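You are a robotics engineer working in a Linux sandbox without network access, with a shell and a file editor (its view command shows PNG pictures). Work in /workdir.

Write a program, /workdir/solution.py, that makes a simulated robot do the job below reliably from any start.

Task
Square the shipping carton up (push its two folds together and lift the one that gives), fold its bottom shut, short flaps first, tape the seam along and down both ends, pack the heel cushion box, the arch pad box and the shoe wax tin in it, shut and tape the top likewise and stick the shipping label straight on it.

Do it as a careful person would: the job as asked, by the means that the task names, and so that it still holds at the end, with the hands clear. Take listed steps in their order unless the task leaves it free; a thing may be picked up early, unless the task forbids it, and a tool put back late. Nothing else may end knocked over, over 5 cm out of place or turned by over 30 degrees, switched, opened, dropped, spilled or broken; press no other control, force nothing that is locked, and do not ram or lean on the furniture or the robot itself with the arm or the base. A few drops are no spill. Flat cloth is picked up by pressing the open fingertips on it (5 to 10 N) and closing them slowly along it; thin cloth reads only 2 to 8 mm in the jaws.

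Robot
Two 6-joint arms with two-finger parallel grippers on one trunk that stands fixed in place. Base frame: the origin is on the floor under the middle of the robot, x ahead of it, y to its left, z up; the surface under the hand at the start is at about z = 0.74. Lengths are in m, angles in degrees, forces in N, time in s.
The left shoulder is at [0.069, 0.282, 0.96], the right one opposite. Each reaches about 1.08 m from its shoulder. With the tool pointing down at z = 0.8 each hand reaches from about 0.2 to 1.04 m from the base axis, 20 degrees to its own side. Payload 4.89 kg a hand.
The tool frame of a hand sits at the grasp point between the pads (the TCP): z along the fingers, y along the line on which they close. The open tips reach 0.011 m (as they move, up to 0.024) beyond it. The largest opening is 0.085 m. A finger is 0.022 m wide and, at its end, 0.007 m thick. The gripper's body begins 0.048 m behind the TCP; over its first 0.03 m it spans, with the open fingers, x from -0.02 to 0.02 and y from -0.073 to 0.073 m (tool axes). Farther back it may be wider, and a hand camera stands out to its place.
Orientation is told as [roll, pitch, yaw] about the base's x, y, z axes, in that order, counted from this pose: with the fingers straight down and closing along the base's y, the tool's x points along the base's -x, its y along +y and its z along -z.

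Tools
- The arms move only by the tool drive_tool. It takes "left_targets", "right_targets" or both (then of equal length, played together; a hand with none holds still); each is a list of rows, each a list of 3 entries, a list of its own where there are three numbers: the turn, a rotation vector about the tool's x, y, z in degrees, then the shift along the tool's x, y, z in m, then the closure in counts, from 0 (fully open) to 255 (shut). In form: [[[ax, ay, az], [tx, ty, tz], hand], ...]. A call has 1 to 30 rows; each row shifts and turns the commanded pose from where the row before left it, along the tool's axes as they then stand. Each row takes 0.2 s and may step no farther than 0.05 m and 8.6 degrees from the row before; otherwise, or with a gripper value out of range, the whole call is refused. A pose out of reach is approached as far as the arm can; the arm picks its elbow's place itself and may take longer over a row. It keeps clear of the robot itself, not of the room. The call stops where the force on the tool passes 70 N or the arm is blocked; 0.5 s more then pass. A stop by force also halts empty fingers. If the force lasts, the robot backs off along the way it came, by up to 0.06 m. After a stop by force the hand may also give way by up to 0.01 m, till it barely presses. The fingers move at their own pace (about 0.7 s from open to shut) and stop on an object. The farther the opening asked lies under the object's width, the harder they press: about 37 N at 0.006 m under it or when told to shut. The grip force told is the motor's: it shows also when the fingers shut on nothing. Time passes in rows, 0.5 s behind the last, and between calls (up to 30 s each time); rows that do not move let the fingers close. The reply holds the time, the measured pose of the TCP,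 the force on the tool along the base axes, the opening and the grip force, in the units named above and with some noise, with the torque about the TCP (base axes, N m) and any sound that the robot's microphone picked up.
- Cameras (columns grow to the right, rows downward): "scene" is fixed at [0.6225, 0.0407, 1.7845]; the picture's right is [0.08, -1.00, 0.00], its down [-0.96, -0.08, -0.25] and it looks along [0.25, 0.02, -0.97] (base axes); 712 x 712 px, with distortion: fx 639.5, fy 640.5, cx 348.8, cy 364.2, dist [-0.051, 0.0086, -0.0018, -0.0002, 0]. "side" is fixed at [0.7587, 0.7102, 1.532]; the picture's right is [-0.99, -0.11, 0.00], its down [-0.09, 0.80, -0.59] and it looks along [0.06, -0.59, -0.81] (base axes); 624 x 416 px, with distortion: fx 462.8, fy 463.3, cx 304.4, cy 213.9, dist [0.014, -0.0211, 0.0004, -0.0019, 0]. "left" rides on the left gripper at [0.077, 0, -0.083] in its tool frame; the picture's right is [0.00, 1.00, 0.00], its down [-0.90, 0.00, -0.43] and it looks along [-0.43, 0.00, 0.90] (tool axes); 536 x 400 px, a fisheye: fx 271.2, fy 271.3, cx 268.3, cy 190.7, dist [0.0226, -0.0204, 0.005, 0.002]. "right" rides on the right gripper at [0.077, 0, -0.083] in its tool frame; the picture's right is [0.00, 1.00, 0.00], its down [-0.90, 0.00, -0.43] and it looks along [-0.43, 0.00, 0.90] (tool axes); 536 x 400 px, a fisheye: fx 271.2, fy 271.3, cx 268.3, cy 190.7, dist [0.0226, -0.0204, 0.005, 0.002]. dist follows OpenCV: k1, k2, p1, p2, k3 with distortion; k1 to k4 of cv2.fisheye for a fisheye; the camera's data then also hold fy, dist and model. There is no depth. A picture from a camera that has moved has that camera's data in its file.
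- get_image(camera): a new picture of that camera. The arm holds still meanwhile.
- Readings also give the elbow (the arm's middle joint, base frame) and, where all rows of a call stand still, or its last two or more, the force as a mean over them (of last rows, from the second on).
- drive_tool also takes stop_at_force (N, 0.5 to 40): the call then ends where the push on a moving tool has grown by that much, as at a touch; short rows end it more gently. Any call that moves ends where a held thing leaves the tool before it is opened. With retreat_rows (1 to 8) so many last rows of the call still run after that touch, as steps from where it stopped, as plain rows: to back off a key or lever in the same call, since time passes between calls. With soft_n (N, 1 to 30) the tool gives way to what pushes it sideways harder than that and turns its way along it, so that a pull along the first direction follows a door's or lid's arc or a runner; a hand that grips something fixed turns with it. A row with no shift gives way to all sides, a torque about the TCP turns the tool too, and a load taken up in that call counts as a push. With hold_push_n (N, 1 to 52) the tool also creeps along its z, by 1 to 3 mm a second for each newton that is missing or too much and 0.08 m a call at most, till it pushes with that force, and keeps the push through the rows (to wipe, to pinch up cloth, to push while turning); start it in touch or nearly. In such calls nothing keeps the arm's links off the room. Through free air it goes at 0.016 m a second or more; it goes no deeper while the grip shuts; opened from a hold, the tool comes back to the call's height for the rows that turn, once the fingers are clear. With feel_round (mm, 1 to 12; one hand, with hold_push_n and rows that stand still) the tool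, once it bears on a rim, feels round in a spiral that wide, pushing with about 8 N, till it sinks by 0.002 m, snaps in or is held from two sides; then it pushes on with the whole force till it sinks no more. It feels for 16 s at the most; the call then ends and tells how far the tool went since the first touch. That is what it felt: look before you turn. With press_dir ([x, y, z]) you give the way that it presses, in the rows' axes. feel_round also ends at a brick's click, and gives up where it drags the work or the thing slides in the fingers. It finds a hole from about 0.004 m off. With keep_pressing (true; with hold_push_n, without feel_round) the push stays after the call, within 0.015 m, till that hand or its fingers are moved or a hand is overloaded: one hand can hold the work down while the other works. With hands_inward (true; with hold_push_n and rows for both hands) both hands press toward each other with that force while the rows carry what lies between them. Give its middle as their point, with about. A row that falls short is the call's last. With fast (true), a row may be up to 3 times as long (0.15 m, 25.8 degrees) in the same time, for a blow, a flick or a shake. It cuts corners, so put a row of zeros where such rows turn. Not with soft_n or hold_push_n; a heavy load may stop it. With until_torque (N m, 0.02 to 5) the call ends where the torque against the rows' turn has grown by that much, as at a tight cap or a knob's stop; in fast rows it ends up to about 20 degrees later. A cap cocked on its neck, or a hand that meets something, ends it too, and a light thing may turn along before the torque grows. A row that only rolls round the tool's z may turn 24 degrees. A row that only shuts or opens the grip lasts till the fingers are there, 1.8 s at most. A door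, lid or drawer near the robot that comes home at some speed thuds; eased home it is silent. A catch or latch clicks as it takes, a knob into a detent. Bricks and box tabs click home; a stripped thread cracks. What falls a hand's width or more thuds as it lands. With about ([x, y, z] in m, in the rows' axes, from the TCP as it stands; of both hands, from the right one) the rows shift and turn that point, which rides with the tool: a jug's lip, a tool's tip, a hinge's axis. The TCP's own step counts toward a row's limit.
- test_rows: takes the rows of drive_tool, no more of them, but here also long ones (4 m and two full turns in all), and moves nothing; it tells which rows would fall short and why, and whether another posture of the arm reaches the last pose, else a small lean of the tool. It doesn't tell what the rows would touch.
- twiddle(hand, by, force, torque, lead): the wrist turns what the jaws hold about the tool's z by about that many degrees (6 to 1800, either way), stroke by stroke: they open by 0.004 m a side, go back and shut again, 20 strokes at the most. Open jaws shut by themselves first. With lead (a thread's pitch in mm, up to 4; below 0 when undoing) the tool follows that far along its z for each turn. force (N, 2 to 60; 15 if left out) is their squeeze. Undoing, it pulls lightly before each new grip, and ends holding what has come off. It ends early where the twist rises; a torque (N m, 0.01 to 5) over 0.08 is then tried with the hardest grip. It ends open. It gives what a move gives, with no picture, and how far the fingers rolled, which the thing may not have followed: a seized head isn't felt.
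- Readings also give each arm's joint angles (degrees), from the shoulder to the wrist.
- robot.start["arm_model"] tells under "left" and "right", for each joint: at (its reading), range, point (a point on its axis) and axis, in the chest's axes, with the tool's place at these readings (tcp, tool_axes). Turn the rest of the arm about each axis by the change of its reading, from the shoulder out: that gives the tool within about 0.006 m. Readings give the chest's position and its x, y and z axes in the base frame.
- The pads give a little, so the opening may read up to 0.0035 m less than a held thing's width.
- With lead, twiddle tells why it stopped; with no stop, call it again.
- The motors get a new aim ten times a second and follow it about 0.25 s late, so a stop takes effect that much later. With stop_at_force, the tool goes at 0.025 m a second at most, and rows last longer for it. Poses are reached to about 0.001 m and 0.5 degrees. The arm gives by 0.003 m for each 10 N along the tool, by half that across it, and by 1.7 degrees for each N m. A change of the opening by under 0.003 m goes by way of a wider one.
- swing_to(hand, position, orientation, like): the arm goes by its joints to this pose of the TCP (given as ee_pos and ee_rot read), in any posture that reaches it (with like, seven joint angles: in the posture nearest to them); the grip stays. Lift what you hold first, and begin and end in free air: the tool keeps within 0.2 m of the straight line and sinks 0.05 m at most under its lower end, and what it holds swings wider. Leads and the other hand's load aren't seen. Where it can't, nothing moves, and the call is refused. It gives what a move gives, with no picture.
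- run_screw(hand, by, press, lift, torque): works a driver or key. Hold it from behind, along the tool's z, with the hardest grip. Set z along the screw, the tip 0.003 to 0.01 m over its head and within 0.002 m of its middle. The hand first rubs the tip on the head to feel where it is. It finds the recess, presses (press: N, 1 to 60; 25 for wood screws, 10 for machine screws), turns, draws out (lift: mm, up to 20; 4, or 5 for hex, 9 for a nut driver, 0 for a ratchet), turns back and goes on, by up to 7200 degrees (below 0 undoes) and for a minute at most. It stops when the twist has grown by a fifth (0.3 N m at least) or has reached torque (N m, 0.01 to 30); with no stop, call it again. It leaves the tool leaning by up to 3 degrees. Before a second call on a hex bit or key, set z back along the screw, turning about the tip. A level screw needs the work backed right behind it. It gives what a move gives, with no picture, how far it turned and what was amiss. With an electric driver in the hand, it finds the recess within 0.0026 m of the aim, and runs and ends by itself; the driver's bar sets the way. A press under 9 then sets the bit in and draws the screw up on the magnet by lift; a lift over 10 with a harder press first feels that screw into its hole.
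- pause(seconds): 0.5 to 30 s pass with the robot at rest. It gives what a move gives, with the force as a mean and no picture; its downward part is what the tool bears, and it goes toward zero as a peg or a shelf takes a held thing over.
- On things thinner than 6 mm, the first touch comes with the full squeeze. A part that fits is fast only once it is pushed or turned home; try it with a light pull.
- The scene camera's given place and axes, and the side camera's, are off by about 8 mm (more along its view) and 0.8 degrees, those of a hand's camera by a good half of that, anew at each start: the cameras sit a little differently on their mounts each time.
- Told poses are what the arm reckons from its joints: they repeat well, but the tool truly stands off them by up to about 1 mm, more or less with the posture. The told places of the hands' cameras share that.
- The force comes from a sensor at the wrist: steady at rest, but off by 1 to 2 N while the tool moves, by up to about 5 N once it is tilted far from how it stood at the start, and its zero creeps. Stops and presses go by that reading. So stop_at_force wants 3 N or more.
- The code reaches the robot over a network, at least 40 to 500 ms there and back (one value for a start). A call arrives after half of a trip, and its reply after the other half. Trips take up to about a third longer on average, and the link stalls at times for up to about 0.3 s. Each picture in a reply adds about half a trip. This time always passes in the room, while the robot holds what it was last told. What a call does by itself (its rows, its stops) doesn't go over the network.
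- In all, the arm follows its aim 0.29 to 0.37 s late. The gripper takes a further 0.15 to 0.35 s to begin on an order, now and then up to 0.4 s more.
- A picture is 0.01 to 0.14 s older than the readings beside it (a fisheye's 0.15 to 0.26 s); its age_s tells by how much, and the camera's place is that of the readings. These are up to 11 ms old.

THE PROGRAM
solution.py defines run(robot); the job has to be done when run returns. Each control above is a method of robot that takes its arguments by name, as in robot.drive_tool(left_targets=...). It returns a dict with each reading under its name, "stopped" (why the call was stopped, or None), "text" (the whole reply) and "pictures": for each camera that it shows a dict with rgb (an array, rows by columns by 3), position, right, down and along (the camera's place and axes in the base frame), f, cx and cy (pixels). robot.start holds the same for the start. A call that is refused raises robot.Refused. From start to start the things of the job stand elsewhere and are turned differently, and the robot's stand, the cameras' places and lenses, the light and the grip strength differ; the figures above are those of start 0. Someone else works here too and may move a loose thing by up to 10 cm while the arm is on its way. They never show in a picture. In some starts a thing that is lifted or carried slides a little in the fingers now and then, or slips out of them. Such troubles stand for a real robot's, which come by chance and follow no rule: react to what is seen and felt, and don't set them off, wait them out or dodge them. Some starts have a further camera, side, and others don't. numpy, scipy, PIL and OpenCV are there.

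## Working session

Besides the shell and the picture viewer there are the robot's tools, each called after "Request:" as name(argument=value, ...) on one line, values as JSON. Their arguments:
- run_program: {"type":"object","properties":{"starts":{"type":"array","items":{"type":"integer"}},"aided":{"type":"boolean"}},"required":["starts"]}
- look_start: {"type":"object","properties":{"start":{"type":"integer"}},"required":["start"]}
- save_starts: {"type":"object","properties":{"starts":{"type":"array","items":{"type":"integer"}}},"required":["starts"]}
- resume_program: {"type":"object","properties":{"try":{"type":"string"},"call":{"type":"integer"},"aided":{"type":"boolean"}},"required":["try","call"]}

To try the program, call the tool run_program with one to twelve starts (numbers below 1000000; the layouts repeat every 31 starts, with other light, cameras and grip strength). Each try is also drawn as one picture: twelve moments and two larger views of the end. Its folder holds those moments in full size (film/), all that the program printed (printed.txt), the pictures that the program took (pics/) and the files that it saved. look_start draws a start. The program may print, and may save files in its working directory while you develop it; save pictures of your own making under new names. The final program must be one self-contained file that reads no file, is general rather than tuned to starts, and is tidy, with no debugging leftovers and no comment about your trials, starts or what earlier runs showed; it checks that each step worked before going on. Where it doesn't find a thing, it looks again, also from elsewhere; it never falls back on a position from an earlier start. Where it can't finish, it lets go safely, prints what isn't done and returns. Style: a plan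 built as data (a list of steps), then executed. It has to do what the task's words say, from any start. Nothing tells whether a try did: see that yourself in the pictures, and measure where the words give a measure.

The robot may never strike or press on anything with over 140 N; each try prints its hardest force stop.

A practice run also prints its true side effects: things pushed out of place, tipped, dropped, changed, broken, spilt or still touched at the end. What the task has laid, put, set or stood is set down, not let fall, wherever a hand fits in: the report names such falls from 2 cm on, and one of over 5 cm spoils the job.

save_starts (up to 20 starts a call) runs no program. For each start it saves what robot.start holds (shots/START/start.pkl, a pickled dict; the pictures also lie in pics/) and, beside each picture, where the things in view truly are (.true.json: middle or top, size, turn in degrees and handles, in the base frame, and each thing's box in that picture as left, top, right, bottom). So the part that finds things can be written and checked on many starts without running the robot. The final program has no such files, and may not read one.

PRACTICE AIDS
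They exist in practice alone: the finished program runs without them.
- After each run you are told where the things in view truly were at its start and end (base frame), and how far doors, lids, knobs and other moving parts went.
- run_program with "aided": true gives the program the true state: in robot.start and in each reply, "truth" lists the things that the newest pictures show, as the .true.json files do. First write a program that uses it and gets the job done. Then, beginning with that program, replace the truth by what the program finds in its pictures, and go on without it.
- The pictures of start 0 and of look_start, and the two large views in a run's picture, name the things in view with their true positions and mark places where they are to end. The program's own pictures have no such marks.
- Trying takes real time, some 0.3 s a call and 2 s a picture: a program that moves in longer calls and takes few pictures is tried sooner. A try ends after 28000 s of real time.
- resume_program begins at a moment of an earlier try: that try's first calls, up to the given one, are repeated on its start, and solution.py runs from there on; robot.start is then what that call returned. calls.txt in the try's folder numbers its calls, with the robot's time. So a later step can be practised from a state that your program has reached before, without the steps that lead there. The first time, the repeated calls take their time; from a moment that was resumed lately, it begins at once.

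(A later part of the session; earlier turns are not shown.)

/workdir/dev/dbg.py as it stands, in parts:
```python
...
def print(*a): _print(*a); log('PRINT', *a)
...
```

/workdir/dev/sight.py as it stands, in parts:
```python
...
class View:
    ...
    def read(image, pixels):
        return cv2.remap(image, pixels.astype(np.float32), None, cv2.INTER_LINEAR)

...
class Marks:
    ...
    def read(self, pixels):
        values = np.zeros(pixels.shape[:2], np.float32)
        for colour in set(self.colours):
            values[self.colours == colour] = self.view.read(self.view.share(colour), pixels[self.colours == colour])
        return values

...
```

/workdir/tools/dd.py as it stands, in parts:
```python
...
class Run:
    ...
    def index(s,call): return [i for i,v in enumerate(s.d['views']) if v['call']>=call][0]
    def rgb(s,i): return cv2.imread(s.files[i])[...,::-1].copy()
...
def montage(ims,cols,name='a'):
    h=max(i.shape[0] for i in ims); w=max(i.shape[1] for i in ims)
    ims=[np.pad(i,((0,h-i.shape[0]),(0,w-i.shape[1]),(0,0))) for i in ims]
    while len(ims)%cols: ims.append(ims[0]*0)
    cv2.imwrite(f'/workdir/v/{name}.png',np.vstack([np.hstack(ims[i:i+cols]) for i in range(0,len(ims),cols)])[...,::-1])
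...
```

```bash
cd /workdir; cat dev/scene.py; cat dev/dbg.py
```

```text
# ------------------------------------------------------------------ looking

CAMERA_AT = vec(0.077, 0, -0.083)
BENCH = Blocks([block(vec(1.1, 0, TABLE - 0.1), (1.05, 3, 0.2))])
UNSEEN_THINGS = Blocks([block(vec(1.1, 0, TABLE), (1.05, 3, 0.3))])
WHOLE_BENCH = vec(0.8, 0, TABLE), (0.24, 0.6)
AZIMUTHS = {'left': (150, 110, 185, 80), 'right': (235, 265, 200, 290)}


def camera_pose(eye, target, o=OPEN):
    """The pose in which a hand's camera looks from eye at target, past the fingers."""
    z = unit(target - eye)
    R = frame(z, -z * (1, 1, 0)) @ rot(Y, 19)
    return Pose(eye - R @ CAMERA_AT, R, o)


def back_of_bench(x, y):
    """What the arms keep out of: the instruction card and the stand, behind x and to the right of y."""
    return Blocks([block(vec(x + 0.2, y - 1, 0.9), (0.4, 2, 0.32)), block(vec(1.35, 0, 0.9), (0.4, 3, 0.32))])


class Bench:
    """The things of the job, and the looking that keeps their places up to date."""

    def __init__(self, rig):
        self.rig, self.mats = rig, {}
        self.fixes = {name: np.zeros(6) for name in CAMERA_SLACK}
        self.carton = Carton('carton', 0.8, 0.03, 0, 2, *FLAPS_OPEN, LYING)
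        self.gun = Gun('tape gun', 0, 0, 90)
        self.feeder = Feeder('label feeder', 0, 0, 0, FEEDER_HEIGHT)
        self.board = OrderBoard('order board')
        self.goods = {article.name: article for article in (
            Article('heel cushion box', (0.11, 0.052, 0.036), 'blue'),
            Article('arch pad box', (0.12, 0.046, 0.03), 'yellow'),
            Tin('shoe wax tin', (0.055, 0.055, 0.025), 'red'))}
        self.things, self.settled, self.missing, self.sightings = [], [], [], []
        self.gun_at_first, self.surveyed, self.side = None, False, 0
        self.back = back_of_bench(1.02, 1.0)
        rig.room = {'bench': UNSEEN_THINGS, 'back': self.back}

    def map_room(self):
        self.rig.room = {thing.name: Blocks([part.corners for part in thing.parts()]) for thing in self.things}
        self.rig.room.update(bench=BENCH, back=self.back)

    def shoot(self, *cameras):
        rig = self.rig
        rig.settle([hand for hand in HANDS if hand in cameras and rig.load[hand] is None])
        arms = [arm_balls(h, joints(h, rig.measured(h)), rig.opening(h)) for h in HANDS]
        loaded = np.vstack(arms + [rig.body(h) for h in HANDS])
        return [View(name, rig.robot.get_image(camera=name)['pictures'][name],
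                     np.vstack(arms) if name in HANDS else loaded, self.fixes, self.mats) for name in cameras]

    def others(self, thing):
        return [part for other in self.things if other is not thing for part in other.parts()]

    def grounded(self, thing, place):
        """A thing's place; that of an article gets the height of what it would stand on there."""
        if not (isinstance(thing, Article) and self.surveyed):
            return place
        on_board = (np.abs((place[:2] - self.board.place[:2]) @ self.board.axes()[:2, :2]) < ORDER_BOARD[:2] / 2).all()
        return np.r_[place[:3], ORDER_BOARD[2] * on_board, place[4:]]

    def lose(self, thing, place):
        """Notes that a thing has left a hand, and where it is likely to lie."""
        thing.elsewhere, thing.place, thing.dropped = [thing.place], place, True
        self.things.append(thing)
        self.missing.append(thing)

    def locate(self, thing, views, rigid=False, region=None):
        """Fits a thing to the views, near its last place or anywhere in a region; tells whether it is there.

        A rigid fit only follows a thing of known shape, and leaves one that is out of view where it was."""
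        others = self.others(thing)

        def fits(places):
            starts = places if rigid else [start for place in places for start in thing.postures(place)]
            return [refine(thing, self.grounded(thing, start), views, others, rigid) for start in starts]

        if region:
            fit, areas = Fit(thing.place, 0, 0, 0), [(np.r_[region[0][:2], thing.place[2:]], region[1])]
        else:
            fit, *rivals = fits([thing.place] + ([] if rigid else thing.other_shapes()))
            if rigid and fit.seen < 25:
                return True
            fit = best_fit(fit, rivals, 0.05)
            areas = [(place, (0.13, 0.13)) for place in (fit.place, *thing.elsewhere)]
        for area in areas:
            if fit.share < 0.75:
                fit = best_fit(fit, [found for found in fits(search(thing, views, *area)) if found.firmness >= 6], 0.1)
        if fit.share < thing.least_share - 0.1 * rigid or (fit.firmness < 6 and not rigid):
            return False
        thing.place, thing.elsewhere = self.grounded(thing, fit.place), []
        return True

    def notice(self, thing, views):
        """Takes note if a thing that happens to be in view has been moved."""
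        fit = refine(thing, thing.place, views, self.others(thing), rigid=True)
        if fit.seen > 40 and (fit.share < 0.6 or not thing.is_near(fit.place, 0.01, 5)):
            self.locate(thing, views)

    def viewpoints(self, target, hands, turn=0, azimuths=AZIMUTHS, away=0.26, up=0.32):
        """Poses from which the hands' cameras see a point."""
        rig, goals = self.rig, {}
        for hand in hands:
            other = OTHER[hand]
            beside = {other: goals.get(other, rig.aim[other])} if other in goals or other not in hands else {}
            poses = [camera_pose(target + yawed(a) @ X * away * far + Z * up, target)
                     for far in (1, 0.7) for a in np.roll(azimuths[hand], -turn)]
            with suppress(Failure):
                goals[hand] = rig.choose(poses, lambda pose: [{hand: pose, **beside}])
        require(goals, 'there is no room to look from')
        return goals

    def find(self, thing):
        """Looks at a thing with the empty hands, from other sides if it isn't found; returns the views."""
        self.map_room()
        for turn in range(3):
            goals = self.viewpoints(thing.middle(), [h for h in HANDS if self.rig.load[h] is None], turn + self.side)
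            self.rig.travel(goals)
            views = self.shoot('scene', *goals)
            if self.locate(thing, views) or (turn and self.locate(thing, views, region=WHOLE_BENCH)):
                for other in self.things:
                    if other is not thing and other not in self.settled + self.missing:
                        self.notice(other, views)
                self.map_room()
                return views
        raise Failure('the %s is not to be seen' % thing.name)

    def approach(self, thing, goals, margin=0.025):
        """Brings hands to poses near a thing and makes sure that it is still there; returns the views."""
        before = thing.place.copy()
        self.rig.travel(goals, margin)
        views = self.shoot('scene', *goals)
        stayed = self.locate(thing, views, rigid=True) and thing.is_near(before, 0.012, 5)
        self.map_room()
        if not stayed:
            self.missing.append(thing)
            raise Failure('the %s is no longer where it was' % thing.name)
        return views

    def is_packed(self, article):
        """Looks down into the open carton; tells whether an article's colour shows there."""
        carton = self.carton
        self.map_room()
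        self.rig.travel(self.viewpoints(carton.foot(), ['left'], self.side, away=0.05, up=0.38))
        floor = np.mgrid[-0.1:0.101:0.002, -0.08:0.081:0.002, 0.03:0.031].T.reshape(1, -1, 3)
        return self.shoot('left')[0].cover(carton.foot() + floor @ carton.top()[1].T, article.colour) > 0.004

    def calibrate(self, views):
        """Adds views of the carton, as it stands now, to those that tell how the cameras sit."""
        model = copy(self.carton)
        self.sightings.append((model, views, self.others(self.carton)))
        calibrate(self.sightings, self.fixes)
        self.carton.place = model.place.copy()

    def survey(self):
        """Finds everything on the bench, and with the flat carton's help how the cameras sit."""
        rig, carton = self.rig, self.carton
        self.things = []
        self.fixes.update({name: np.zeros(6) for name in CAMERA_SLACK})
        rig.travel({h: camera_pose(vec(0.55, 0.03 + 0.3 * SIDE[h], 1.2), vec(0.82, 0.03 + 0.28 * SIDE[h], TABLE))
                    for h in HANDS})
        views = self.shoot('scene', *HANDS)
        carton.place = search(carton, views, np.r_[0.8, 0.03, 0, carton.place[3:]], (0.14, 0.26), 1)[0]
        for turn in (1, 2):
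            azimuths = {'left': (105, 160, 130), 'right': (200, 255, 230)}
            rig.travel(self.viewpoints(carton.foot(), HANDS, turn - 1 + self.side, azimuths, 0.24, 0.37))
            views += self.shoot(*HANDS)
        self.sightings = []
        self.calibrate(views)
        require(refine(carton, carton.place, views).share > 0.75, 'the flat carton is not to be seen')
        self.things.append(carton)
        for side, things in ((-1, [self.gun, self.feeder]), (1, self.goods.values())):
            for thing in things:
                self.seek(thing, views, (carton.foot() + Y * 0.35 * side, (0.22, 0.26)))
        self.seek(self.board, views, (np.median([article.foot() for article in self.goods.values()], axis=0), (0.06, 0.06)))
        self.back = back_of_bench(max(1.02, self.gun.place[0] + 0.07), carton.place[1] + 0.27)
        self.gun_at_first, self.surveyed = copy(self.gun), True
        self.map_room()

    def seek(self, thing, views, region):
        """Finds a thing in a region: in these views, or else from other sides."""
        hand, turn = HANDS[int(region[0][1] < 0)], 0
        while not self.locate(thing, views, region=region):
            require(turn < 3, 'the %s is not to be seen' % thing.name)
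            self.rig.travel(self.viewpoints(region[0], [hand], turn, up=0.4))
            views, turn = self.shoot('scene', hand), turn + 1
        self.things.append(thing)


# ==== development harness (not part of the final program)
import sys, pickle, base64, zlib, time, traceback
from copy import deepcopy
_log = open('log.txt', 'w')
_print = print
def log(*a): _log.write(' '.join(str(v) for v in a) + '\n'); _log.flush()
def print(*a): _print(*a); log('PRINT', *a)
np.set_printoptions(precision=1, suppress=True, linewidth=200)
FALLBACK = False
RESUME = None
D = dict(n=0, truth={}, views=[], fits=[], states={})
def mm(v): return ' '.join('%.1f' % (x * 1000) for x in v)
def nn(v, f='%.1f'): return ' '.join(f % x for x in v)
def caller():
    f = sys._getframe(2); tag = ''
    while f.f_code.co_name in ('play', 'move', 'travel', 'grip', 'roll', 'lay', 'approach', 'pause', 'shoot', 'find', 'bear_down', '<listcomp>', 'call', '_shoot'):
        if f.f_code.co_name in ('travel', 'grip', 'approach', 'find'): tag += '/' + f.f_code.co_name[:2]
        f = f.f_back
    return '%s:%d%s' % (f.f_code.co_name, f.f_lineno, tag)
class Spy:
    def __init__(s, robot): s.r = robot; s.start = robot.start; s.Refused = robot.Refused
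    def __getattr__(s, name):
        def call(**kw):
            who = caller(); l = getattr(s.r, name)(**kw); D['n'] += 1
            if l.get('truth'):
                for t in l['truth']: D['truth'][t['name']] = t
                D['fresh'] = {t['name'] for t in l['truth']} | D.get('fresh', set())
            if name == 'get_image': return l
            D['fresh'] = set()
            hs = [h for h in HANDS if h + '_targets' in kw]
            if name == 'pause' and kw['seconds'] < 0.6: return l
            out = '%3d %5.1f %s[%d]' % (D['n'], l['t'], who, len(kw[hs[0] + '_targets']) if hs else 0)
            for h in hs or HANDS:
                out += ' |%s %s F%s o%.1f' % (h[0], nn(np.array(l[h + '_ee_pos']) * 1000, '%.0f'), nn(l[h + '_contact_force']), l[h + '_opening'] * 1000)
            if who.startswith(('take', 'tape')) and 'right' in hs: out += ' T%s g%.0f' % (nn(l['right_ft_torque'], '%.2f'), l['right_grip_force'])
            if l.get('stopped'): out += ' STOP ' + str(l['stopped'])[8:60]
            for ln in l['text'].split('\n'):
                if 'heard' in ln or 'reach' in ln: out += ' ' + ln[:150]
            log(out)
            return l
        return call
def true_place(th):
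    T = D['truth']
    if isinstance(th, Carton):
        g = lambda n: T.get('shipping carton ' + n)
        if 'shipping carton' not in D['fresh'] or not (g('back wall') and g('left wall') and g('right wall')): return None
        mid = (np.array(T['shipping carton']['centre']) + g('back wall')['centre']) / 2
        a = np.array(g('left wall')['centre']) - g('right wall')['centre']
        end = 'bottom' if th.tipped == BOTTOM_UP else 'top'
        fl = [np.mean([(g('%s %s flap' % (s, end)) or {'now': np.nan})['now'] for s in ss]) for ss in (('left', 'right'), ('front', 'back'))] if th.is_standing() else [0, 0]
        return np.r_[mid[:2], np.degrees(np.arctan2(-a[0], a[1])), g('left wall')['now'], fl, th.tipped]
    name = {'tape gun': 'red tape gun', 'label feeder': 'shipping label', 'label': 'shipping label'}.get(th.name, th.name)
    if name not in D['fresh']: return None
    t = T[name]; c = np.array(t['centre']); y = t['yaw']
    if isinstance(th, Gun): c = c - yawed(y) @ vec(-0.1425, 0.0515, 0)
    if isinstance(th, Label): y += 90
    if isinstance(th, Feeder) and abs(c[2] - 0.815) > 0.003: return None
    y = th.place[2] + wrap(y - th.place[2], 180 if not isinstance(th, Gun) else 360)
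    if isinstance(th, Tin): y = th.place[2]
    return np.r_[c[:2], y, th.place[3:]]
_settle = Rig.settle
def settle(self, hands):
    before = dict(self.aim); _settle(self, hands)
    for h in hands:
        if self.aim[h] is not before[h]: log('   SYNC', h, mm(self.aim[h].p - before[h].p), nn(turn_between(before[h].R, self.aim[h].R)))
Rig.settle = settle
def tell():
    o = []
    for n, t in D['truth'].items():
        if n not in D['fresh']: continue
        m = n.replace('shipping ', '').replace('carton ', '')
        if 'now' in t:
            if abs(t['now']) > 0.6 and 'back wall' not in m and 'right wall' not in m: o.append('%s=%.0f' % (''.join(w[0] for w in m.split()), t['now']))
        elif n == 'shipping carton': o.append('z%.0f tilt%s' % (t['centre'][2] * 1000, t.get('tilt')))
    return ' '.join(sorted(o))
_View = View.__init__
def _view_init(self, name, picture, arms, fixes, mats):
    self.index = len(D['views'])
    D['views'].append(dict(name=name, call=D['n'], picture={k: v for k, v in picture.items() if k != 'rgb'}, arms=arms.astype(np.float32), mats=dict(mats)))
    _View(self, name, picture, arms, fixes, mats)
View.__init__ = _view_init
_refine = refine
def refine(thing, place, views, others=(), *a, **k):
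    fit = _refine(thing, place, views, others, *a, **k)
    D['last'] = D.get('last', []) + [fit]
    if isinstance(thing, Held):
        D['fits'].append(dict(call=D['n'], thing=deepcopy(thing), views=[v.index for v in views], others=others, fixes=deepcopy(views[0].fixes), truth=deepcopy(D['truth'])))
        log('   HELD#%d' % (len(D['fits']) - 1), thing.name, mm(fit.place[:3]), '%.1f share %.2f firm %.0f seen %d' % (fit.place[3], fit.share, fit.firmness, fit.seen))
    return fit
_locate = Bench.locate
def locate(self, thing, views, *a, **k):
    D['last'] = []; before = thing.place.copy(); c0 = time.process_time()
    rec = dict(call=D['n'], thing=deepcopy(thing), views=[v.index for v in views], others=self.others(thing), fixes=deepcopy(self.fixes), args=(a, k))
    ok = _locate(self, thing, views, *a, **k)
    tp = true_place(thing); rec.update(true=tp, result=thing.place.copy(), ok=ok); D['fits'].append(rec)
    fit = next((f for f in D['last'] if np.array_equal(f.place[:3], thing.place[:3])), None) or max(D['last'], key=lambda f: f.share)
    out = '   %s#%d %s %s %s | sh %.2f fm %.0f n %d fits %d cpu %.1f' % ('loc' if ok else 'NOTFOUND', len(D['fits']) - 1, thing.name[:9], mm(thing.place[:2]), nn(thing.place[2:] * ([1, 1000, 1][:len(thing.place) - 2] if len(thing.place) in (4, 5) else 1)), fit.share, fit.firmness, fit.seen, len(D['last']), time.process_time() - c0)
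    bad = False
    if tp is not None:
        e = thing.place - tp; out += ' | err %s %s' % (mm(e[:2]), nn(e[2:6] if isinstance(thing, Carton) else e[2:3]))
        bad = np.linalg.norm(e[:2]) > 0.007 or abs(e[2]) > 4 or (isinstance(thing, Carton) and (abs(e[3]) > 6 or np.abs(e[4:6]).max() > 25))
        if isinstance(thing, Carton): out += ' ' + tell()
        if bad: out += ' BAD'
        if FALLBACK and (bad or (not ok and not k.get('region'))): thing.place = tp; ok = True; out += ' ->truth'
    if bad or not ok or isinstance(thing, Carton) or not any(thing is t for t in self.things) or np.linalg.norm(thing.place[:2] - before[:2]) > 0.003: log(out)
    return ok
Bench.locate = locate
_contrast = View.tape_contrast
def _tc(self, points, normal):
    c = _contrast(self, points, normal); D.setdefault('tc', []).append('%s%s' % ('|' * (self.name == 'scene'), '-' if c is None else '%.0f' % (c * 100))); return c
View.tape_contrast = _tc
_cover = View.cover
def _cv(self, points, colour):
    log('   cover', colour, 'free %.2f' % self.read(self.free, self.project(points)).mean(), ' '.join('%s %.3f' % (c, _cover(self, points, 'printed ' + c)) for c in ('blue', 'yellow', 'red')), 'view', self.index)
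    return _cover(self, points, colour)
View.cover = _cv
_require = require
def require(condition, complaint):
    _require(condition, complaint)
_choose = Rig.choose
def choose(self, options, stations, ignore=(), enough=0.02):
    o = _choose(self, options, stations, ignore, enough)
    if not isinstance(o, Pose) and self.leeway(stations(o), ignore) < 0.02: log('      choose', o if not isinstance(o, tuple) else [v for v in o if np.isscalar(v)], '%.3f' % self.leeway(stations(o), ignore))
    return o
Rig.choose = choose
class _P(pickle.Pickler):
    def persistent_id(s, o):
        if isinstance(o, Spy): return 'robot'
        if isinstance(o, View): return 'none'
        if isinstance(o, type) and globals().get(o.__name__) is o and o.__module__ == Job.__module__: return 'cls:' + o.__name__
        if isinstance(o, dict) and 'pictures' in o and 'left_ee_pos' in o: return 'reading'
def freeze(o):
    import io; b = io.BytesIO(); _P(b).dump(o); return b.getvalue()
def thaw(b, robot=None):
    import io
    class U(pickle.Unpickler):
        def persistent_load(s, i): return None if i == 'none' else robot if i == 'robot' else robot and robot.start if i == 'reading' else globals()[i[4:]]
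    return U(io.BytesIO(b)).load()
def dump():
    b = freeze({k: D[k] for k in ('views', 'fits', 'states')}); open('dump.pkl', 'wb').write(b)
def _watched(number, step):
    def action(job, *a):
        D['states'][D['n']] = (number, freeze(job)); dump()
        log('== step', number, step.title, 'after call', D['n'], 'rss', __import__('resource').getrusage(0).ru_maxrss >> 10)
        try: return step.action(job, *a)
        except Exception as e:
            log('FAILURE', e, [(f.name, f.lineno) for f in traceback.extract_tb(e.__traceback__)][1:]); raise
        finally:
            if D.get('tc'): log('   tape', ' '.join(D.pop('tc')))
    return step._replace(action=action)
PLAN = [_watched(i, s) for i, s in enumerate(PLAN)]
_run, _Job = run, Job.__init__
def run(robot):
    global PLAN
    spy = Spy(robot)
    if RESUME:
        D['n'], number, blob = pickle.loads(zlib.decompress(base64.b64decode(RESUME)))
        def init(self, robot):
            _Job(self, robot); self.__dict__.update(thaw(blob, spy).__dict__); Bench.calibrate = lambda self, views: None
        Job.__init__ = init; PLAN = PLAN[number:]
    if globals().get('LAST_STEP'): PLAN = PLAN[:len(PLAN) - (STEPS - 1 - LAST_STEP)]
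    try: _run(spy)
    except Exception: log(traceback.format_exc()); raise
    finally: dump()
STEPS = len(PLAN)
```

```bash
cd /workdir; python3 tools/ends.py $(cd runs; ls -d 056* | grep -v 229); cat tools/ends.py; cat tools/dd.py; ls runs/056_start229 runs/056_start229/film; ls runs/056_start229/pics | tail -40
```

```text
exec(open('/workdir/tools/dd.py').read())
ims=[]
for name in sys.argv[1:]:
    R=Run(name)
    idx=[i for i,f in enumerate(R.fits) if isinstance(f['thing'],Carton)]
    th,views,others,f=R.fit(idx[-1]); th.place=f['true'] if f['true'] is not None else f['result']; o,Q=th.top()
    best=min([v for v in views if v.name!='scene'] or views,key=lambda v:np.linalg.norm(v.project(o)-np.array(v.rgb.shape[1::-1])/2))
    im=rectify(best,o,Q[:,1],Q[:,0],(-0.11,0.11),(-0.15,0.15),0.001).copy()
    cv2.putText(im,name[9:],(5,15),0,0.5,(255,255,0),1); ims.append(im)
montage(ims,6)
# helpers to replay the vision of a logged run: R=Run('029_start2'); R.view(i); R.fit(i)
import pickle,io,sys,glob,os,time
from copy import deepcopy
exec(compile(''.join(open('/workdir/dev/%s.py'%n).read() for n in('core','sight','scene','job')),'solution.py','exec'))
np.set_printoptions(precision=1,suppress=True,linewidth=200)
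def thaw(b):
    class U(pickle.Unpickler):
        def persistent_load(s,i): return None if i in('robot','reading','none') else globals()[i[4:]]
    return U(io.BytesIO(b)).load()
class Run:
    def __init__(s,name):
        s.name=name; s.dir='/workdir/runs/'+name; s.d=thaw(open(s.dir+'/dump.pkl','rb').read()); s.cache={}
        s.files=sorted((f for f in glob.glob(s.dir+'/pics/*.png') if '/000_' not in f),key=lambda f:int(os.path.basename(f).split('_')[0]))
        s.files=s.files[-len(s.d['views']):]; s.fits=s.d['fits']
    def index(s,call): return [i for i,v in enumerate(s.d['views']) if v['call']>=call][0]
    def rgb(s,i): return cv2.imread(s.files[i])[...,::-1].copy()
    def view(s,i,fixes):
        v=s.d['views'][i]; assert v['name'] in s.files[i],(v['name'],s.files[i])
        rgb=s.rgb(i); w=View(v['name'],dict(v['picture'],rgb=rgb),v['arms'].astype(float),fixes,dict(v['mats'])); w.rgb=rgb; return w
    def fit(s,i):
        f=s.fits[i]; return deepcopy(f['thing']),[s.view(j,f['fixes']) for j in f['views']],f['others'],f
def draw(view,parts,others=(),reach=0.004,scale=2):
    im=cv2.resize(view.rgb,None,fx=scale,fy=scale,interpolation=cv2.INTER_CUBIC).astype(np.float32)
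    im*=0.6+0.4*cv2.resize(view.free,im.shape[1::-1])[...,None]; im=im.clip(0,255).astype(np.uint8)
    for m in measured_marks([view],parts,others,reach) if parts else ():
        for p,e,f,s in zip(view.project(m.points),m.edge,m.found,m.seen):
            P=lambda q:(int((q[0]+.5)*scale*16-8),int((q[1]+.5)*scale*16-8))
            if abs(p).max()>3000: continue
            cv2.circle(im,P(p),20,(255,255,255) if f else (255,0,0) if s else (0,0,255),-1,cv2.LINE_AA,4)
            if f: cv2.circle(im,P(e),14,(255,0,255),-1,cv2.LINE_AA,4)
    return im
def montage(ims,cols,name='a'):
    h=max(i.shape[0] for i in ims); w=max(i.shape[1] for i in ims)
    ims=[np.pad(i,((0,h-i.shape[0]),(0,w-i.shape[1]),(0,0))) for i in ims]
    while len(ims)%cols: ims.append(ims[0]*0)
    cv2.imwrite(f'/workdir/v/{name}.png',np.vstack([np.hstack(ims[i:i+cols]) for i in range(0,len(ims),cols)])[...,::-1])
def around(view,im,P,half,scale=2):
    u=(view.project(P)*scale).astype(int); im=np.pad(im,((half*3,half*3),(half*3,half*3),(0,0))); u=np.clip(u,-half,np.array(im.shape[1::-1])-5*half)+half*3
    return im[u[1]-half:u[1]+half,u[0]-half:u[0]+half]
def rectify(view,origin,u,v,ur,vr,res=0.0005):
    U,V=np.meshgrid(np.arange(*ur,res),np.arange(*vr,res)); P=origin+U[...,None]*u+V[...,None]*v
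    im=cv2.remap(view.rgb,view.project(P).astype(np.float32),None,cv2.INTER_CUBIC)
    for t in np.arange(np.ceil(vr[0]*100),vr[1]*100): im[int((t/100-vr[0])/res),:8 if t%5 else 20]=(255,255,255)
    return im
def walls(R,i,which=(1,2)):
    th,views,others,f=R.fit(i); th.place=f['true'] if f['true'] is not None else f['result']; o,Q=th.top(); ims=[]
    for v,end in zip([views[k] for k in which],(1,-1)): ims.append(rectify(v,o+Q[:,0]*end*HALF_LENGTH,Q[:,1],-Z,(-0.07,0.07),(-0.02,0.125)))
    return ims+[rectify(views[which[0]],o,Q[:,1],Q[:,0],(-0.14,0.14),(-0.145,0.145),0.001)]
runs/056_start229:
calls.txt
dump.pkl
film
film.png
log.txt
pics
printed.txt
solution.py

runs/056_start229/film:
00_0s.png
01_106s.png
02_183s.png
03_326s.png
04_481s.png
05_576s.png
06_748s.png
07_834s.png
08_874s.png
09_914s.png
10_946s.png
11_988s.png
436_left.json
436_left.png
437_right.json
437_right.png
441_scene.json
441_scene.png
442_left.json
442_left.png
443_right.json
443_right.png
446_scene.json
446_scene.png
447_left.json
447_left.png
448_right.json
448_right.png
451_scene.json
451_scene.png
452_left.json
452_left.png
453_right.json
453_right.png
457_scene.json
457_scene.png
458_left.json
458_left.png
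459_right.json
459_right.png
462_scene.json
462_scene.png
463_left.json
463_left.png
464_right.json
464_right.png
467_scene.json
467_scene.png
468_left.json
468_left.png
469_right.json
469_right.png
```

View /workdir/v/a.png

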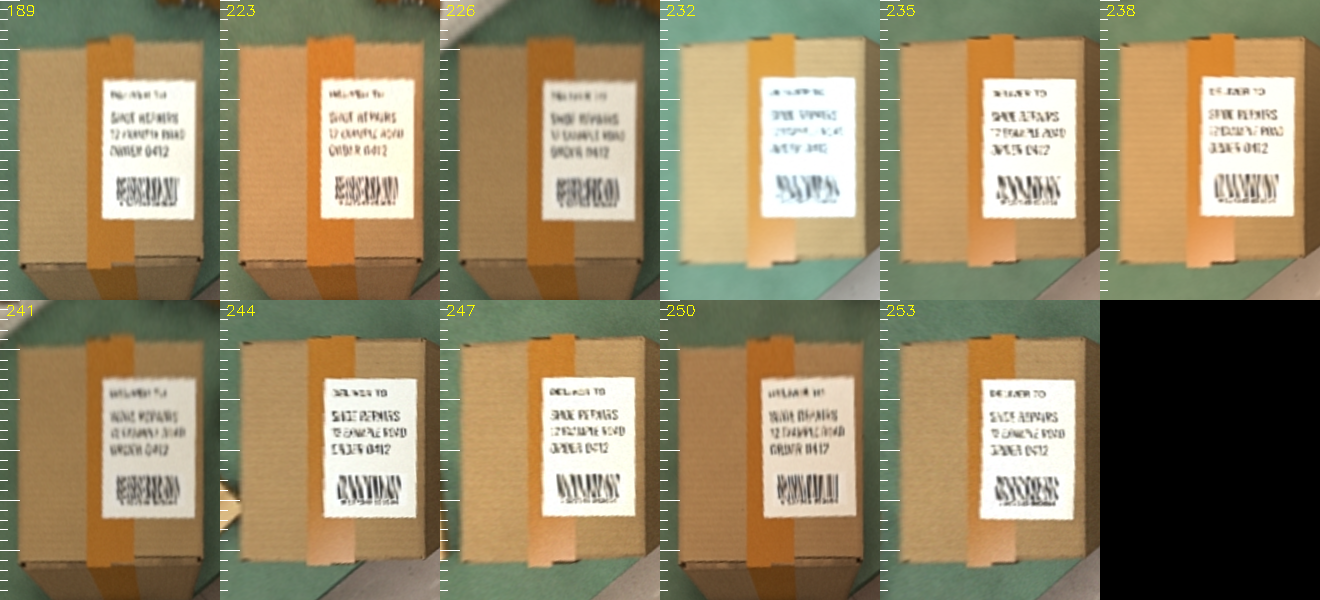

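```bash
cd /workdir; grep -n "step 19" runs/056_start229/log.txt; sed -n '/step 19/,$p' runs/056_start229/log.txt | cut -c1-220 | head -70; cat runs/056_start229/printed.txt
```

```text
255:== step 19 tape the top after call 343 rss 329
== step 19 tape the top after call 343 rss 329
344 795.4 take:1557/tr/ap[21] |r 937 -472 848 F0.5 1.5 1.3 o54.7 T-0.26 0.05 0.04 g0
348 803.0 take:1559[3] |r 937 -447 770 F-0.6 0.9 0.6 o54.7 T-0.16 -0.13 -0.02 g0
349 805.5 take:1561/gr[1] |r 937 -447 770 F-0.6 0.6 1.5 o22.0 T-0.16 -0.02 0.02 g23
350 807.4 take:1571[4] |r 928 -447 839 F0.1 1.2 -3.2 o22.0 T-0.45 -0.09 -0.01 g23
   HELD#56 tape gun 1.0 0.5 1.2 -1.9 share 1.00 firm 7 seen 22
353 811.6 tape:1688/tr/ap[4] |l 690 46 969 F-1.1 -0.7 1.0 o85.1
   loc#57 carton 738.3 4.4 49.2 89.9 88.3 49.5 270.0 | sh 0.99 fm 85 n 336 fits 1 cpu 0.1
357 818.1 tape:1690[9] |l 690 47 864 F-1.1 -2.5 15.3 o66.3
358 823.6 tape:1694/tr[30] |r 929 -181 1221 F1.7 3.6 1.1 o0.0 T-0.38 0.28 -0.24 g19 STOP in row 23 (right hand): the held thing left the tool heard: rip, snap, thud
FAILURE a move was stopped in row 23 (right hand): the held thing left the tool [('tape', 1694), ('travel', 384), ('play', 312), ('require', 2081), ('require', 26)]
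PRINT Trouble while trying to tape the top: a move was stopped in row 23 (right hand): the held thing left the tool.
360 827.7 free_hands:1875[4] |l 679 57 921 F-0.4 -1.0 0.3 o65.2
361 831.6 recover:1889/tr/fi[12] |l 853 33 1047 F0.0 -1.3 0.5 o85.1 |r 892 -274 1050 F0.3 1.9 1.5 o85.1
   SYNC left 0.2 0.1 -1.8 -0.1 -0.3 0.2
   SYNC right -1.4 1.2 0.5 0.1 -0.1 0.4
   NOTFOUND#58 tape gun 966.0 -8.5 89.4 | sh 0.00 fm 0 n 212 fits 7 cpu 1.6
366 840.2 recover:1889/tr/fi[11] |l 749 -130 1049 F-1.6 -0.1 0.2 o85.1 |r 894 -275 1050 F0.2 2.3 1.2 o85.1
   NOTFOUND#59 tape gun 966.0 -8.5 89.4 | sh 0.00 fm 0 n 173 fits 7 cpu 1.7
   NOTFOUND#60 tape gun 966.0 -8.5 89.4 | sh 0.30 fm 4 n 111 fits 3 cpu 3.4
371 851.3 recover:1889/tr/fi[6] |l 769 -37 1050 F-1.3 -1.0 0.4 o85.1 |r 816 -247 1050 F0.6 1.7 1.8 o85.1
   NOTFOUND#61 tape gun 966.0 -8.5 89.4 | sh 0.00 fm 0 n 186 fits 7 cpu 1.8
   NOTFOUND#62 tape gun 966.0 -8.5 89.4 | sh 0.41 fm 9 n 140 fits 3 cpu 3.9
PRINT Trouble while trying to tape the top: the tape gun is not to be seen.
377 864.3 recover:1889/tr/fi[6] |l 748 -130 1049 F-1.9 -0.3 0.4 o85.1 |r 894 -276 1049 F0.1 2.1 1.1 o85.1
   NOTFOUND#63 tape gun 966.0 -8.5 89.4 | sh 0.00 fm 0 n 173 fits 7 cpu 1.8
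382 872.1 recover:1889/tr/fi[6] |l 769 -37 1049 F-1.0 -1.0 0.5 o85.1 |r 816 -247 1050 F0.7 2.3 1.8 o85.1
   NOTFOUND#64 tape gun 966.0 -8.5 89.4 | sh 0.00 fm 0 n 186 fits 7 cpu 1.7
   NOTFOUND#65 tape gun 966.0 -8.5 89.4 | sh 0.43 fm 9 n 140 fits 3 cpu 3.8
387 882.5 recover:1889/tr/fi[1] |l 769 -37 1049 F-1.0 -1.3 0.6 o85.1 |r 816 -247 1050 F0.1 2.1 1.7 o85.1
   NOTFOUND#66 tape gun 966.0 -8.5 89.4 | sh 0.00 fm 0 n 186 fits 7 cpu 1.8
   NOTFOUND#67 tape gun 966.0 -8.5 89.4 | sh 0.42 fm 9 n 140 fits 3 cpu 3.7
PRINT Trouble while trying to tape the top: the tape gun is not to be seen.
393 894.4 recover:1889/tr/fi[1] |l 769 -37 1049 F-1.2 -1.0 0.7 o85.1 |r 816 -247 1050 F0.2 2.0 0.8 o85.1
   NOTFOUND#68 tape gun 966.0 -8.5 89.4 | sh 0.00 fm 0 n 186 fits 7 cpu 1.7
398 901.0 recover:1889/tr/fi[1] |l 769 -37 1049 F-1.4 -1.0 0.8 o85.1 |r 816 -247 1050 F-0.1 2.2 1.3 o85.1
   NOTFOUND#69 tape gun 966.0 -8.5 89.4 | sh 0.00 fm 0 n 186 fits 7 cpu 1.7
   NOTFOUND#70 tape gun 966.0 -8.5 89.4 | sh 0.42 fm 9 n 140 fits 3 cpu 3.7
403 912.4 recover:1889/tr/fi[6] |l 852 33 1050 F0.2 -2.0 0.6 o85.1 |r 894 -275 1049 F0.5 1.5 1.4 o85.1
   NOTFOUND#71 tape gun 966.0 -8.5 89.4 | sh 0.00 fm 0 n 212 fits 7 cpu 1.6
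   NOTFOUND#72 tape gun 966.0 -8.5 89.4 | sh 0.32 fm 9 n 113 fits 3 cpu 3.7
PRINT Trouble while trying to tape the top: the tape gun is not to be seen.
409 924.8 recover:1889/tr/fi[6] |l 769 -38 1049 F-0.9 -1.0 0.8 o85.1 |r 816 -247 1050 F-0.1 2.5 1.0 o85.1
   NOTFOUND#73 tape gun 966.0 -8.5 89.4 | sh 0.00 fm 0 n 186 fits 7 cpu 1.6
414 932.3 recover:1889/tr/fi[6] |l 853 32 1050 F-0.1 -1.5 0.6 o85.1 |r 893 -275 1049 F-0.2 2.5 1.6 o85.1
   NOTFOUND#74 tape gun 966.0 -8.5 89.4 | sh 0.00 fm 0 n 212 fits 7 cpu 1.5
   NOTFOUND#75 tape gun 966.0 -8.5 89.4 | sh 0.27 fm 5 n 112 fits 3 cpu 3.3
419 943.7 recover:1889/tr/fi[11] |l 748 -131 1049 F-1.8 0.0 0.5 o85.1 |r 893 -275 1050 F0.1 1.8 1.7 o85.1
   NOTFOUND#76 tape gun 966.0 -8.5 89.4 | sh 0.00 fm 0 n 172 fits 7 cpu 1.5
   NOTFOUND#77 tape gun 966.0 -8.5 89.4 | sh 0.27 fm 4 n 112 fits 3 cpu 3.2
PRINT Trouble while trying to tape the top: the tape gun is not to be seen.
425 956.5 recover:1889/tr/fi[11] |l 852 33 1050 F-0.1 -1.6 0.9 o85.1 |r 893 -274 1050 F-0.4 1.9 1.9 o85.1
   NOTFOUND#78 tape gun 966.0 -8.5 89.4 | sh 0.00 fm 0 n 212 fits 7 cpu 1.2
430 964.5 recover:1889/tr/fi[11] |l 749 -132 1049 F-1.6 -0.3 0.8 o85.1 |r 894 -276 1050 F0.4 2.0 1.7 o85.1
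   NOTFOUND#79 tape gun 966.0 -8.5 89.4 | sh 0.00 fm 0 n 171 fits 7 cpu 1.4
   NOTFOUND#80 tape gun 966.0 -8.5 89.4 | sh 0.25 fm 4 n 110 fits 3 cpu 3.0
435 974.5 recover:1889/tr/fi[6] |l 770 -38 1050 F-1.1 -1.3 0.9 o85.1 |r 816 -247 1050 F0.5 2.2 1.2 o85.1
   NOTFOUND#81 tape gun 966.0 -8.5 89.4 | sh 0.00 fm 0 n 186 fits 7 cpu 1.4
   NOTFOUND#82 tape gun 966.0 -8.5 89.4 | sh 0.44 fm 9 n 140 fits 3 cpu 3.2
PRINT Trouble while trying to tape the top: the tape gun is not to be seen.
441 987.5 withdraw:1860/tr[12] |l 620 418 1082 F0.4 -1.1 1.1 o85.1 |r 621 -420 1081 F-0.6 0.9 0.6 o85.1
PRINT Not done: tape the top; put the gun back; check the top tape; peel the label off the feeder; stick the label on; check the label; take the hands away.
Trouble while trying to tape the bottom: a move was stopped in row 8 (right hand): the held thing left the tool.
Trouble while trying to tape the top: a move was stopped in row 23 (right hand): the held thing left the tool.
Trouble while trying to tape the top: the tape gun is not to be seen.
Trouble while trying to tape the top: the tape gun is not to be seen.
Trouble while trying to tape the top: the tape gun is not to be seen.
Trouble while trying to tape the top: the tape gun is not to be seen.
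Trouble while trying to tape the top: the tape gun is not to be seen.
Not done: tape the top; put the gun back; check the top tape; peel the label off the feeder; stick the label on; check the label; take the hands away.
```

```bash
cd /workdir; python3 - <<'E'
exec(open('tools/dd.py').read())
R=Run('056_start229')
i=R.index(359)
print([(j,v['name'],v['call']) for j,v in enumerate(R.d['views']) if v['call']>=355][:30])
idx=[j for j,v in enumerate(R.d['views']) if v['call']>=359 and v['name']=='right'][:5]
ims=[R.rgb(j) for j in idx]+[cv2.resize(R.rgb(R.index(360))[60:360,356:712],(536,400))]
montage(ims,3)
E
```

```text
[(127, 'scene', 355), (128, 'left', 356), (129, 'scene', 363), (130, 'left', 364), (131, 'right', 365), (132, 'scene', 368), (133, 'left', 369), (134, 'right', 370), (135, 'scene', 373), (136, 'left', 374), (137, 'right', 375), (138, 'scene', 379), (139, 'left', 380), (140, 'right', 381), (141, 'scene', 384), (142, 'left', 385), (143, 'right', 386), (144, 'scene', 389), (145, 'left', 390), (146, 'right', 391), (147, 'scene', 395), (148, 'left', 396), (149, 'right', 397), (150, 'scene', 400), (151, 'left', 401), (152, 'right', 402), (153, 'scene', 405), (154, 'left', 406), (155, 'right', 407), (156, 'scene', 411)]
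```

View /workdir/v/a.png

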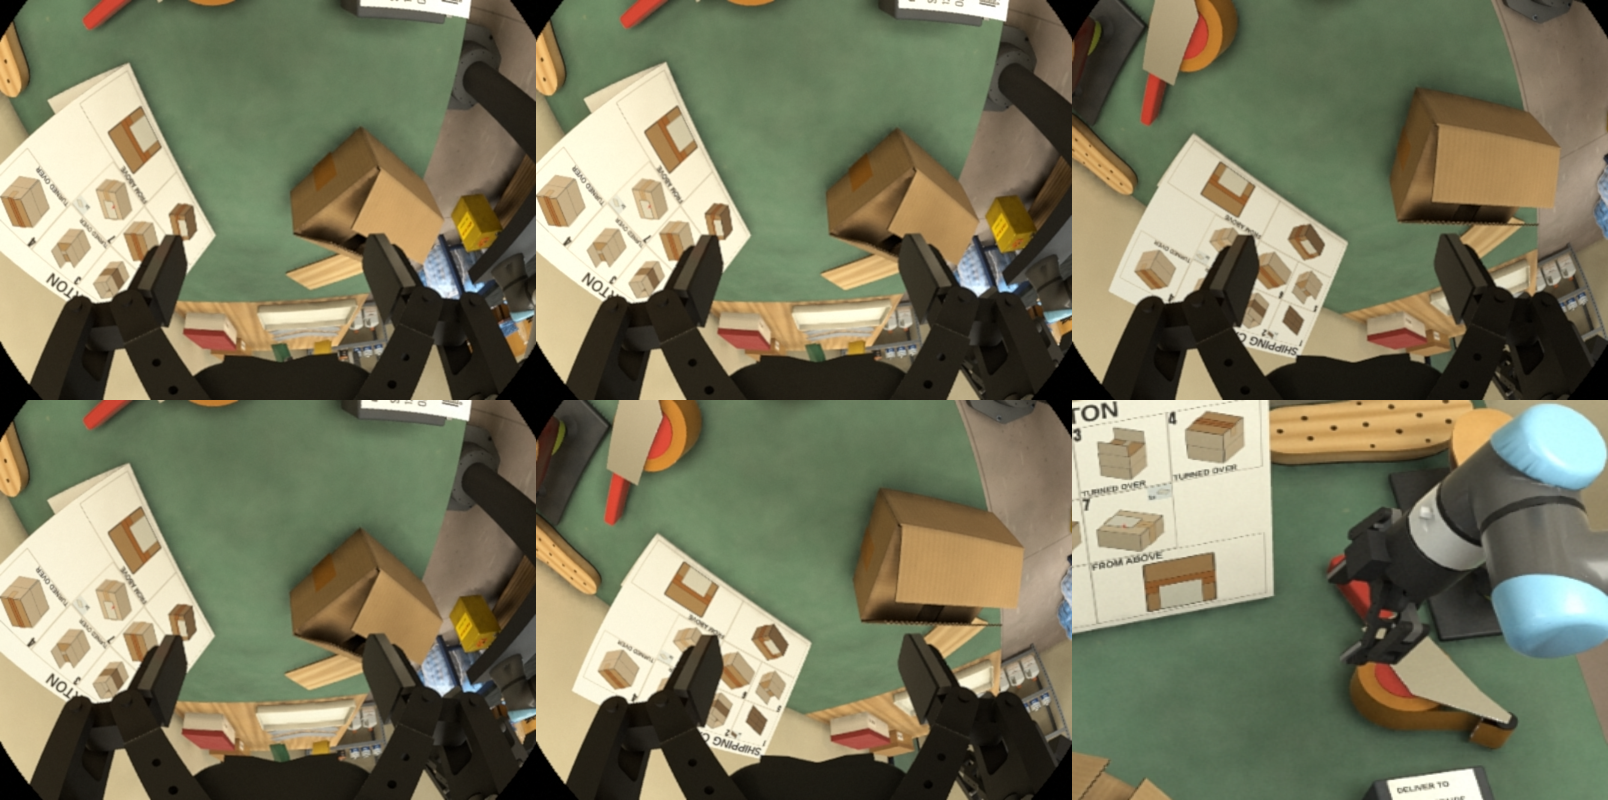

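```bash
cd /workdir; grep -h "held thing left" runs/0[3-5]*/log.txt | grep -v FAILURE | grep -v PRINT | grep "|r" | grep -v "|l" | cut -c1-200; echo; grep -l "held thing left" runs/0[3-5]*/printed.txt | wc -l; ls -d runs/0[3-5]* | wc -l; head -c 1500 runs/056_start229/calls.txt; cat tools/dry2.py | head -60
```

```text
314 743.6 tape:1620/tr[30] |r 846 -405 974 F-0.4 -1.5 -0.9 o0.0 T0.18 -0.03 0.01 g33 STOP in row 8 (right hand): the held thing left the tool;
134 272.1 tape:1664/tr[30] |r 830 -281 974 F0.1 -0.5 0.0 o0.0 T0.04 0.03 0.01 g19 STOP in row 7 (right hand): the held thing left the tool;
192 370.1 tape:1687/tr[27] |r 890 14 1178 F1.4 2.2 0.5 o0.0 T0.00 0.11 -0.09 g19 STOP in row 26 (right hand): the held thing left the tool heard: thud
133 249.5 tape:1690/tr[29] |r 808 -438 976 F1.4 2.2 0.5 o0.0 T-0.29 0.19 0.00 g22 STOP in row 8 (right hand): the held thing left the tool;
133 306.9 tape:1694/tr[29] |r 854 -426 975 F-0.2 1.8 0.6 o0.0 T-0.32 0.01 -0.05 g18 STOP in row 8 (right hand): the held thing left the tool;
358 823.6 tape:1694/tr[30] |r 929 -181 1221 F1.7 3.6 1.1 o0.0 T-0.38 0.28 -0.24 g19 STOP in row 23 (right hand): the held thing left the tool heard: rip, snap, thud

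9
135
1 2.0 s drive_tool
2 3.5 s pause
3 4.0 s get_image
4 4.7 s get_image
5 5.3 s get_image
6 9.3 s drive_tool
7 10.8 s pause
8 11.2 s get_image
9 11.9 s get_image
10 15.0 s drive_tool
11 16.4 s pause
12 16.8 s get_image
13 17.5 s get_image
14 34.1 s drive_tool
15 35.5 s pause
16 36.0 s get_image
17 36.6 s get_image
18 37.3 s get_image
19 40.4 s drive_tool
20 45.1 s drive_tool
21 46.6 s drive_tool
22 48.8 s drive_tool
23 54.4 s drive_tool
24 55.9 s pause
25 56.3 s get_image
26 57.0 s get_image
27 57.8 s get_image
28 64.1 s drive_tool
29 65.5 s pause
30 66.0 s get_image
31 66.7 s get_image
32 67.3 s get_image
33 73.3 s drive_tool
34 75.8 s drive_tool
35 78.1 s drive_tool
36 80.8 s drive_tool
37 83.5 s drive_tool
38 87.4 s pause
39 90.1 s drive_tool
40 95.5 s drive_tool
41 97.0 s pause
42 97.4 s get_image
43 98.1 s get_image
44 98.8 s get_image
45 106.2 s drive_tool
46 107.6 s pause
47 108.1 s get_image
48 108.8 s get_image
49 109.4 s get_image
50 114.6 s drive_tool
51 116.3 s drive_tool
52 120.6 s drive_tool
53 129.6 s pause
54 132.4 s drive_tool
55 134.1 s drive_tool
56 139.7 s drive_tool
57 141.1 s pause
58 141.6 s get_image
59 142.2 s get_image
60 142.9 s get_image
61 149.8 s drive_tool
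62 151.2 s pause
63 151.7 s get_image
64 152.3 s get_image
65 152.9 s get_image
66 155.4 s drive_tool
67 160.2 s drive_tool
68 163.6 s drive_tool
69 168.8 s drive_tool
70 170.3 s pause
71 170.7 s get_image
72 171.4 s get_image
73 172.0 s get_image
74 181.0 s drive_tool
75 182.5 s pause
76 182.9 s# dry2.py starts... : kinematic dry run of the whole plan with stubbed vision
import sys,os,time,pickle,builtins
src=''.join(open('/workdir/dev/%s.py'%n).read() for n in('core','sight','scene','job'))
exec(compile(src,'solution.py','exec'))
TR=pickle.load(open('/workdir/tools/truth2.pkl','rb')); np.set_printoptions(precision=3,suppress=True,linewidth=200)
VERB=os.environ.get('V'); LIM=float(os.environ.get('LIM',0.003))
class Fake:
    def __init__(s,st):
        s.t=0; s.n=0; s.pics=0; s.P={h:Pose(st[h+'_ee_pos'],Rotation.from_euler('xyz',st[h+'_ee_rot'],degrees=True).as_matrix()@DOWN,st[h+'_opening']) for h in HANDS}; s.job=None; s.tq=0; s.start=s.rd(); s.notes={}; s.width=None
    def rd(s):
        d={'t':s.t,'stopped':None,'text':'heard: rip'}; s.tq+=0.6
        for h in HANDS:
            d[h+'_ee_pos']=s.P[h].p.tolist(); d[h+'_ee_rot']=Rotation.from_matrix(s.P[h].R@DOWN).as_euler('xyz',degrees=True).tolist(); d[h+'_opening']=s.P[h].o; d[h+'_contact_force']=[0,0,0]; d[h+'_grip_force']=35; d[h+'_ft_torque']=[-s.tq*.64,-s.tq*.77,0]
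            if s.job and s.width and s.width[0]==h and s.P[h].o<s.width[1]: d[h+'_opening']=s.width[1]
        return d
    def pause(s,seconds): s.t+=seconds+0.3; return s.rd()
    def drive_tool(s,left_targets=None,right_targets=None,**kw):
        T={h:t for h,t in zip(HANDS,(left_targets,right_targets)) if t}; s.n+=1; n=len(next(iter(T.values()))); worst={}; rig=s.job.rig
        f=sys._getframe().f_back; trav=False
        while f.f_code.co_name in('play','move','travel','grip','roll','lay','approach'): trav|=f.f_code.co_name=='travel'; f=f.f_back
        for i in range(n):
            for h,t in T.items():
                a,d,g=t[i]; P=s.P[h]
                assert np.linalg.norm(d)<=0.05 and np.linalg.norm(a)<=8.6,(a,d)
                q0=joints(h,P); s.P[h]=P=Pose(P.p+P.R@d,P.R@Rotation.from_rotvec(np.radians(a)).as_matrix(),OPEN*(1-g/255)); q=joints(h,P)
                if slack(q)<-2: worst[h+' limit']=np.round(q)
                if np.abs(q-q0).max()>30: worst[h+' jump']=np.round(q-q0)
            if i%2 and i<n-1: continue
            B={h:rig.body(h,s.P[h].opened(max(s.P[h].o,s.width[1] if s.width and s.width[0]==h and rig.load[h] is not None else 0))) for h in HANDS}
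            G={'arms':ball_gap(*B.values())}; G.update({h[0]+'-'+k:b.gap(B[h]) for h in T for k,b in rig.room.items()})
            for k,v in G.items():
                if k[2:]=='carton' and not trav and f.f_code.co_name not in('pack','set_down'): continue
                if k[2:]=='bench' and f.f_code.co_name in('open_up','gives','make_room','set_square','take','set_down','put_back'): continue
                if f.f_code.co_name in('take','set_down','put_back') and (k[2:] in('order board',) or f.f_code.co_name=='take' and k[2:]==f.f_locals['thing'].name and (n==1 or k[2]=='s')): continue
                if f.f_code.co_name=='set_down' and k[2:]=='carton': v=rig.room['carton'].gap(B[k[0]=='l' and 'left' or 'right'][lambda_(B[k[0]=='l' and 'left' or 'right'])]) if 0 else rig.room['carton'].gap((lambda b:b[b[:,2]>TABLE+0.035])(B['left' if k[0]=='l' else 'right']))
                if f.f_code.co_name=='label' and k=='r-label feeder': continue
                if v<LIM: worst[k]=round(float(min(v,worst.get(k,1))),4)
        s.t+=0.2*n+0.8
        if worst: print('   !!',s.title,'|',f.f_code.co_name,f.f_lineno,'travel' if trav else '',worst)
        r=s.rd()
        if f.f_code.co_name=='tape' and f.f_locals.get('steepness',0)>=55: r['text']='heard: snap'
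        if f.f_code.co_name=='set_down' and 'stop_at_force' in kw: r['stopped']='touch'
        return r
def true_places(b,T):
    t=T['shipping carton inside']; y=t['yaw']+90; c=np.array(t['top'])+yawed(y)@vec(0.045,-0.09,0); b.carton.place[:3]=c[0],c[1],y
    ok=True
    for th,n in [(b.gun,'red tape gun'),(b.feeder,'shipping label'),(b.board,'arch pad box')]+[(g,g.name) for g in b.goods.values()]:
        t=T.get(n)
        if not t and n=='shipping label' and 'label feeder' in T: t=dict(T['label feeder']); t['centre']=np.array(t['centre'])-yawed(t['yaw']+90)@X*0.014
        if not t: print('missing',n); ok=False; continue
        c=np.array(t['centre']); y=t['yaw']
        if th is b.gun: c=c-yawed(y)@vec(-0.1425,0.0515,0)
        if th is b.feeder: y+=90
        th.place[:3]=c[0],c[1],y; b.things.append(th)
    b.things.append(b.carton); b.back=back_of_bench(max(1.02,b.gun.place[0]+0.07),b.carton.place[1]+0.27); b.map_room(); b.surveyed=True; return ok
def shoot(self,*c): self.rig.pause(); self.rig.robot.t+=0.5*len(c); self.rig.robot.pics+=len(c); return []
RNG=np.random.default_rng(0); SEED=int(os.environ.get('SEED',0))
def noisy_locate(self,thing,views,rigid=False,region=None):
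    if SEED and thing is self.carton and not rigid:
        N=lambda s: np.clip(RNG.normal(0,s),-2*s,2*s); t=self.rig.robot.title; p=thing.place
```

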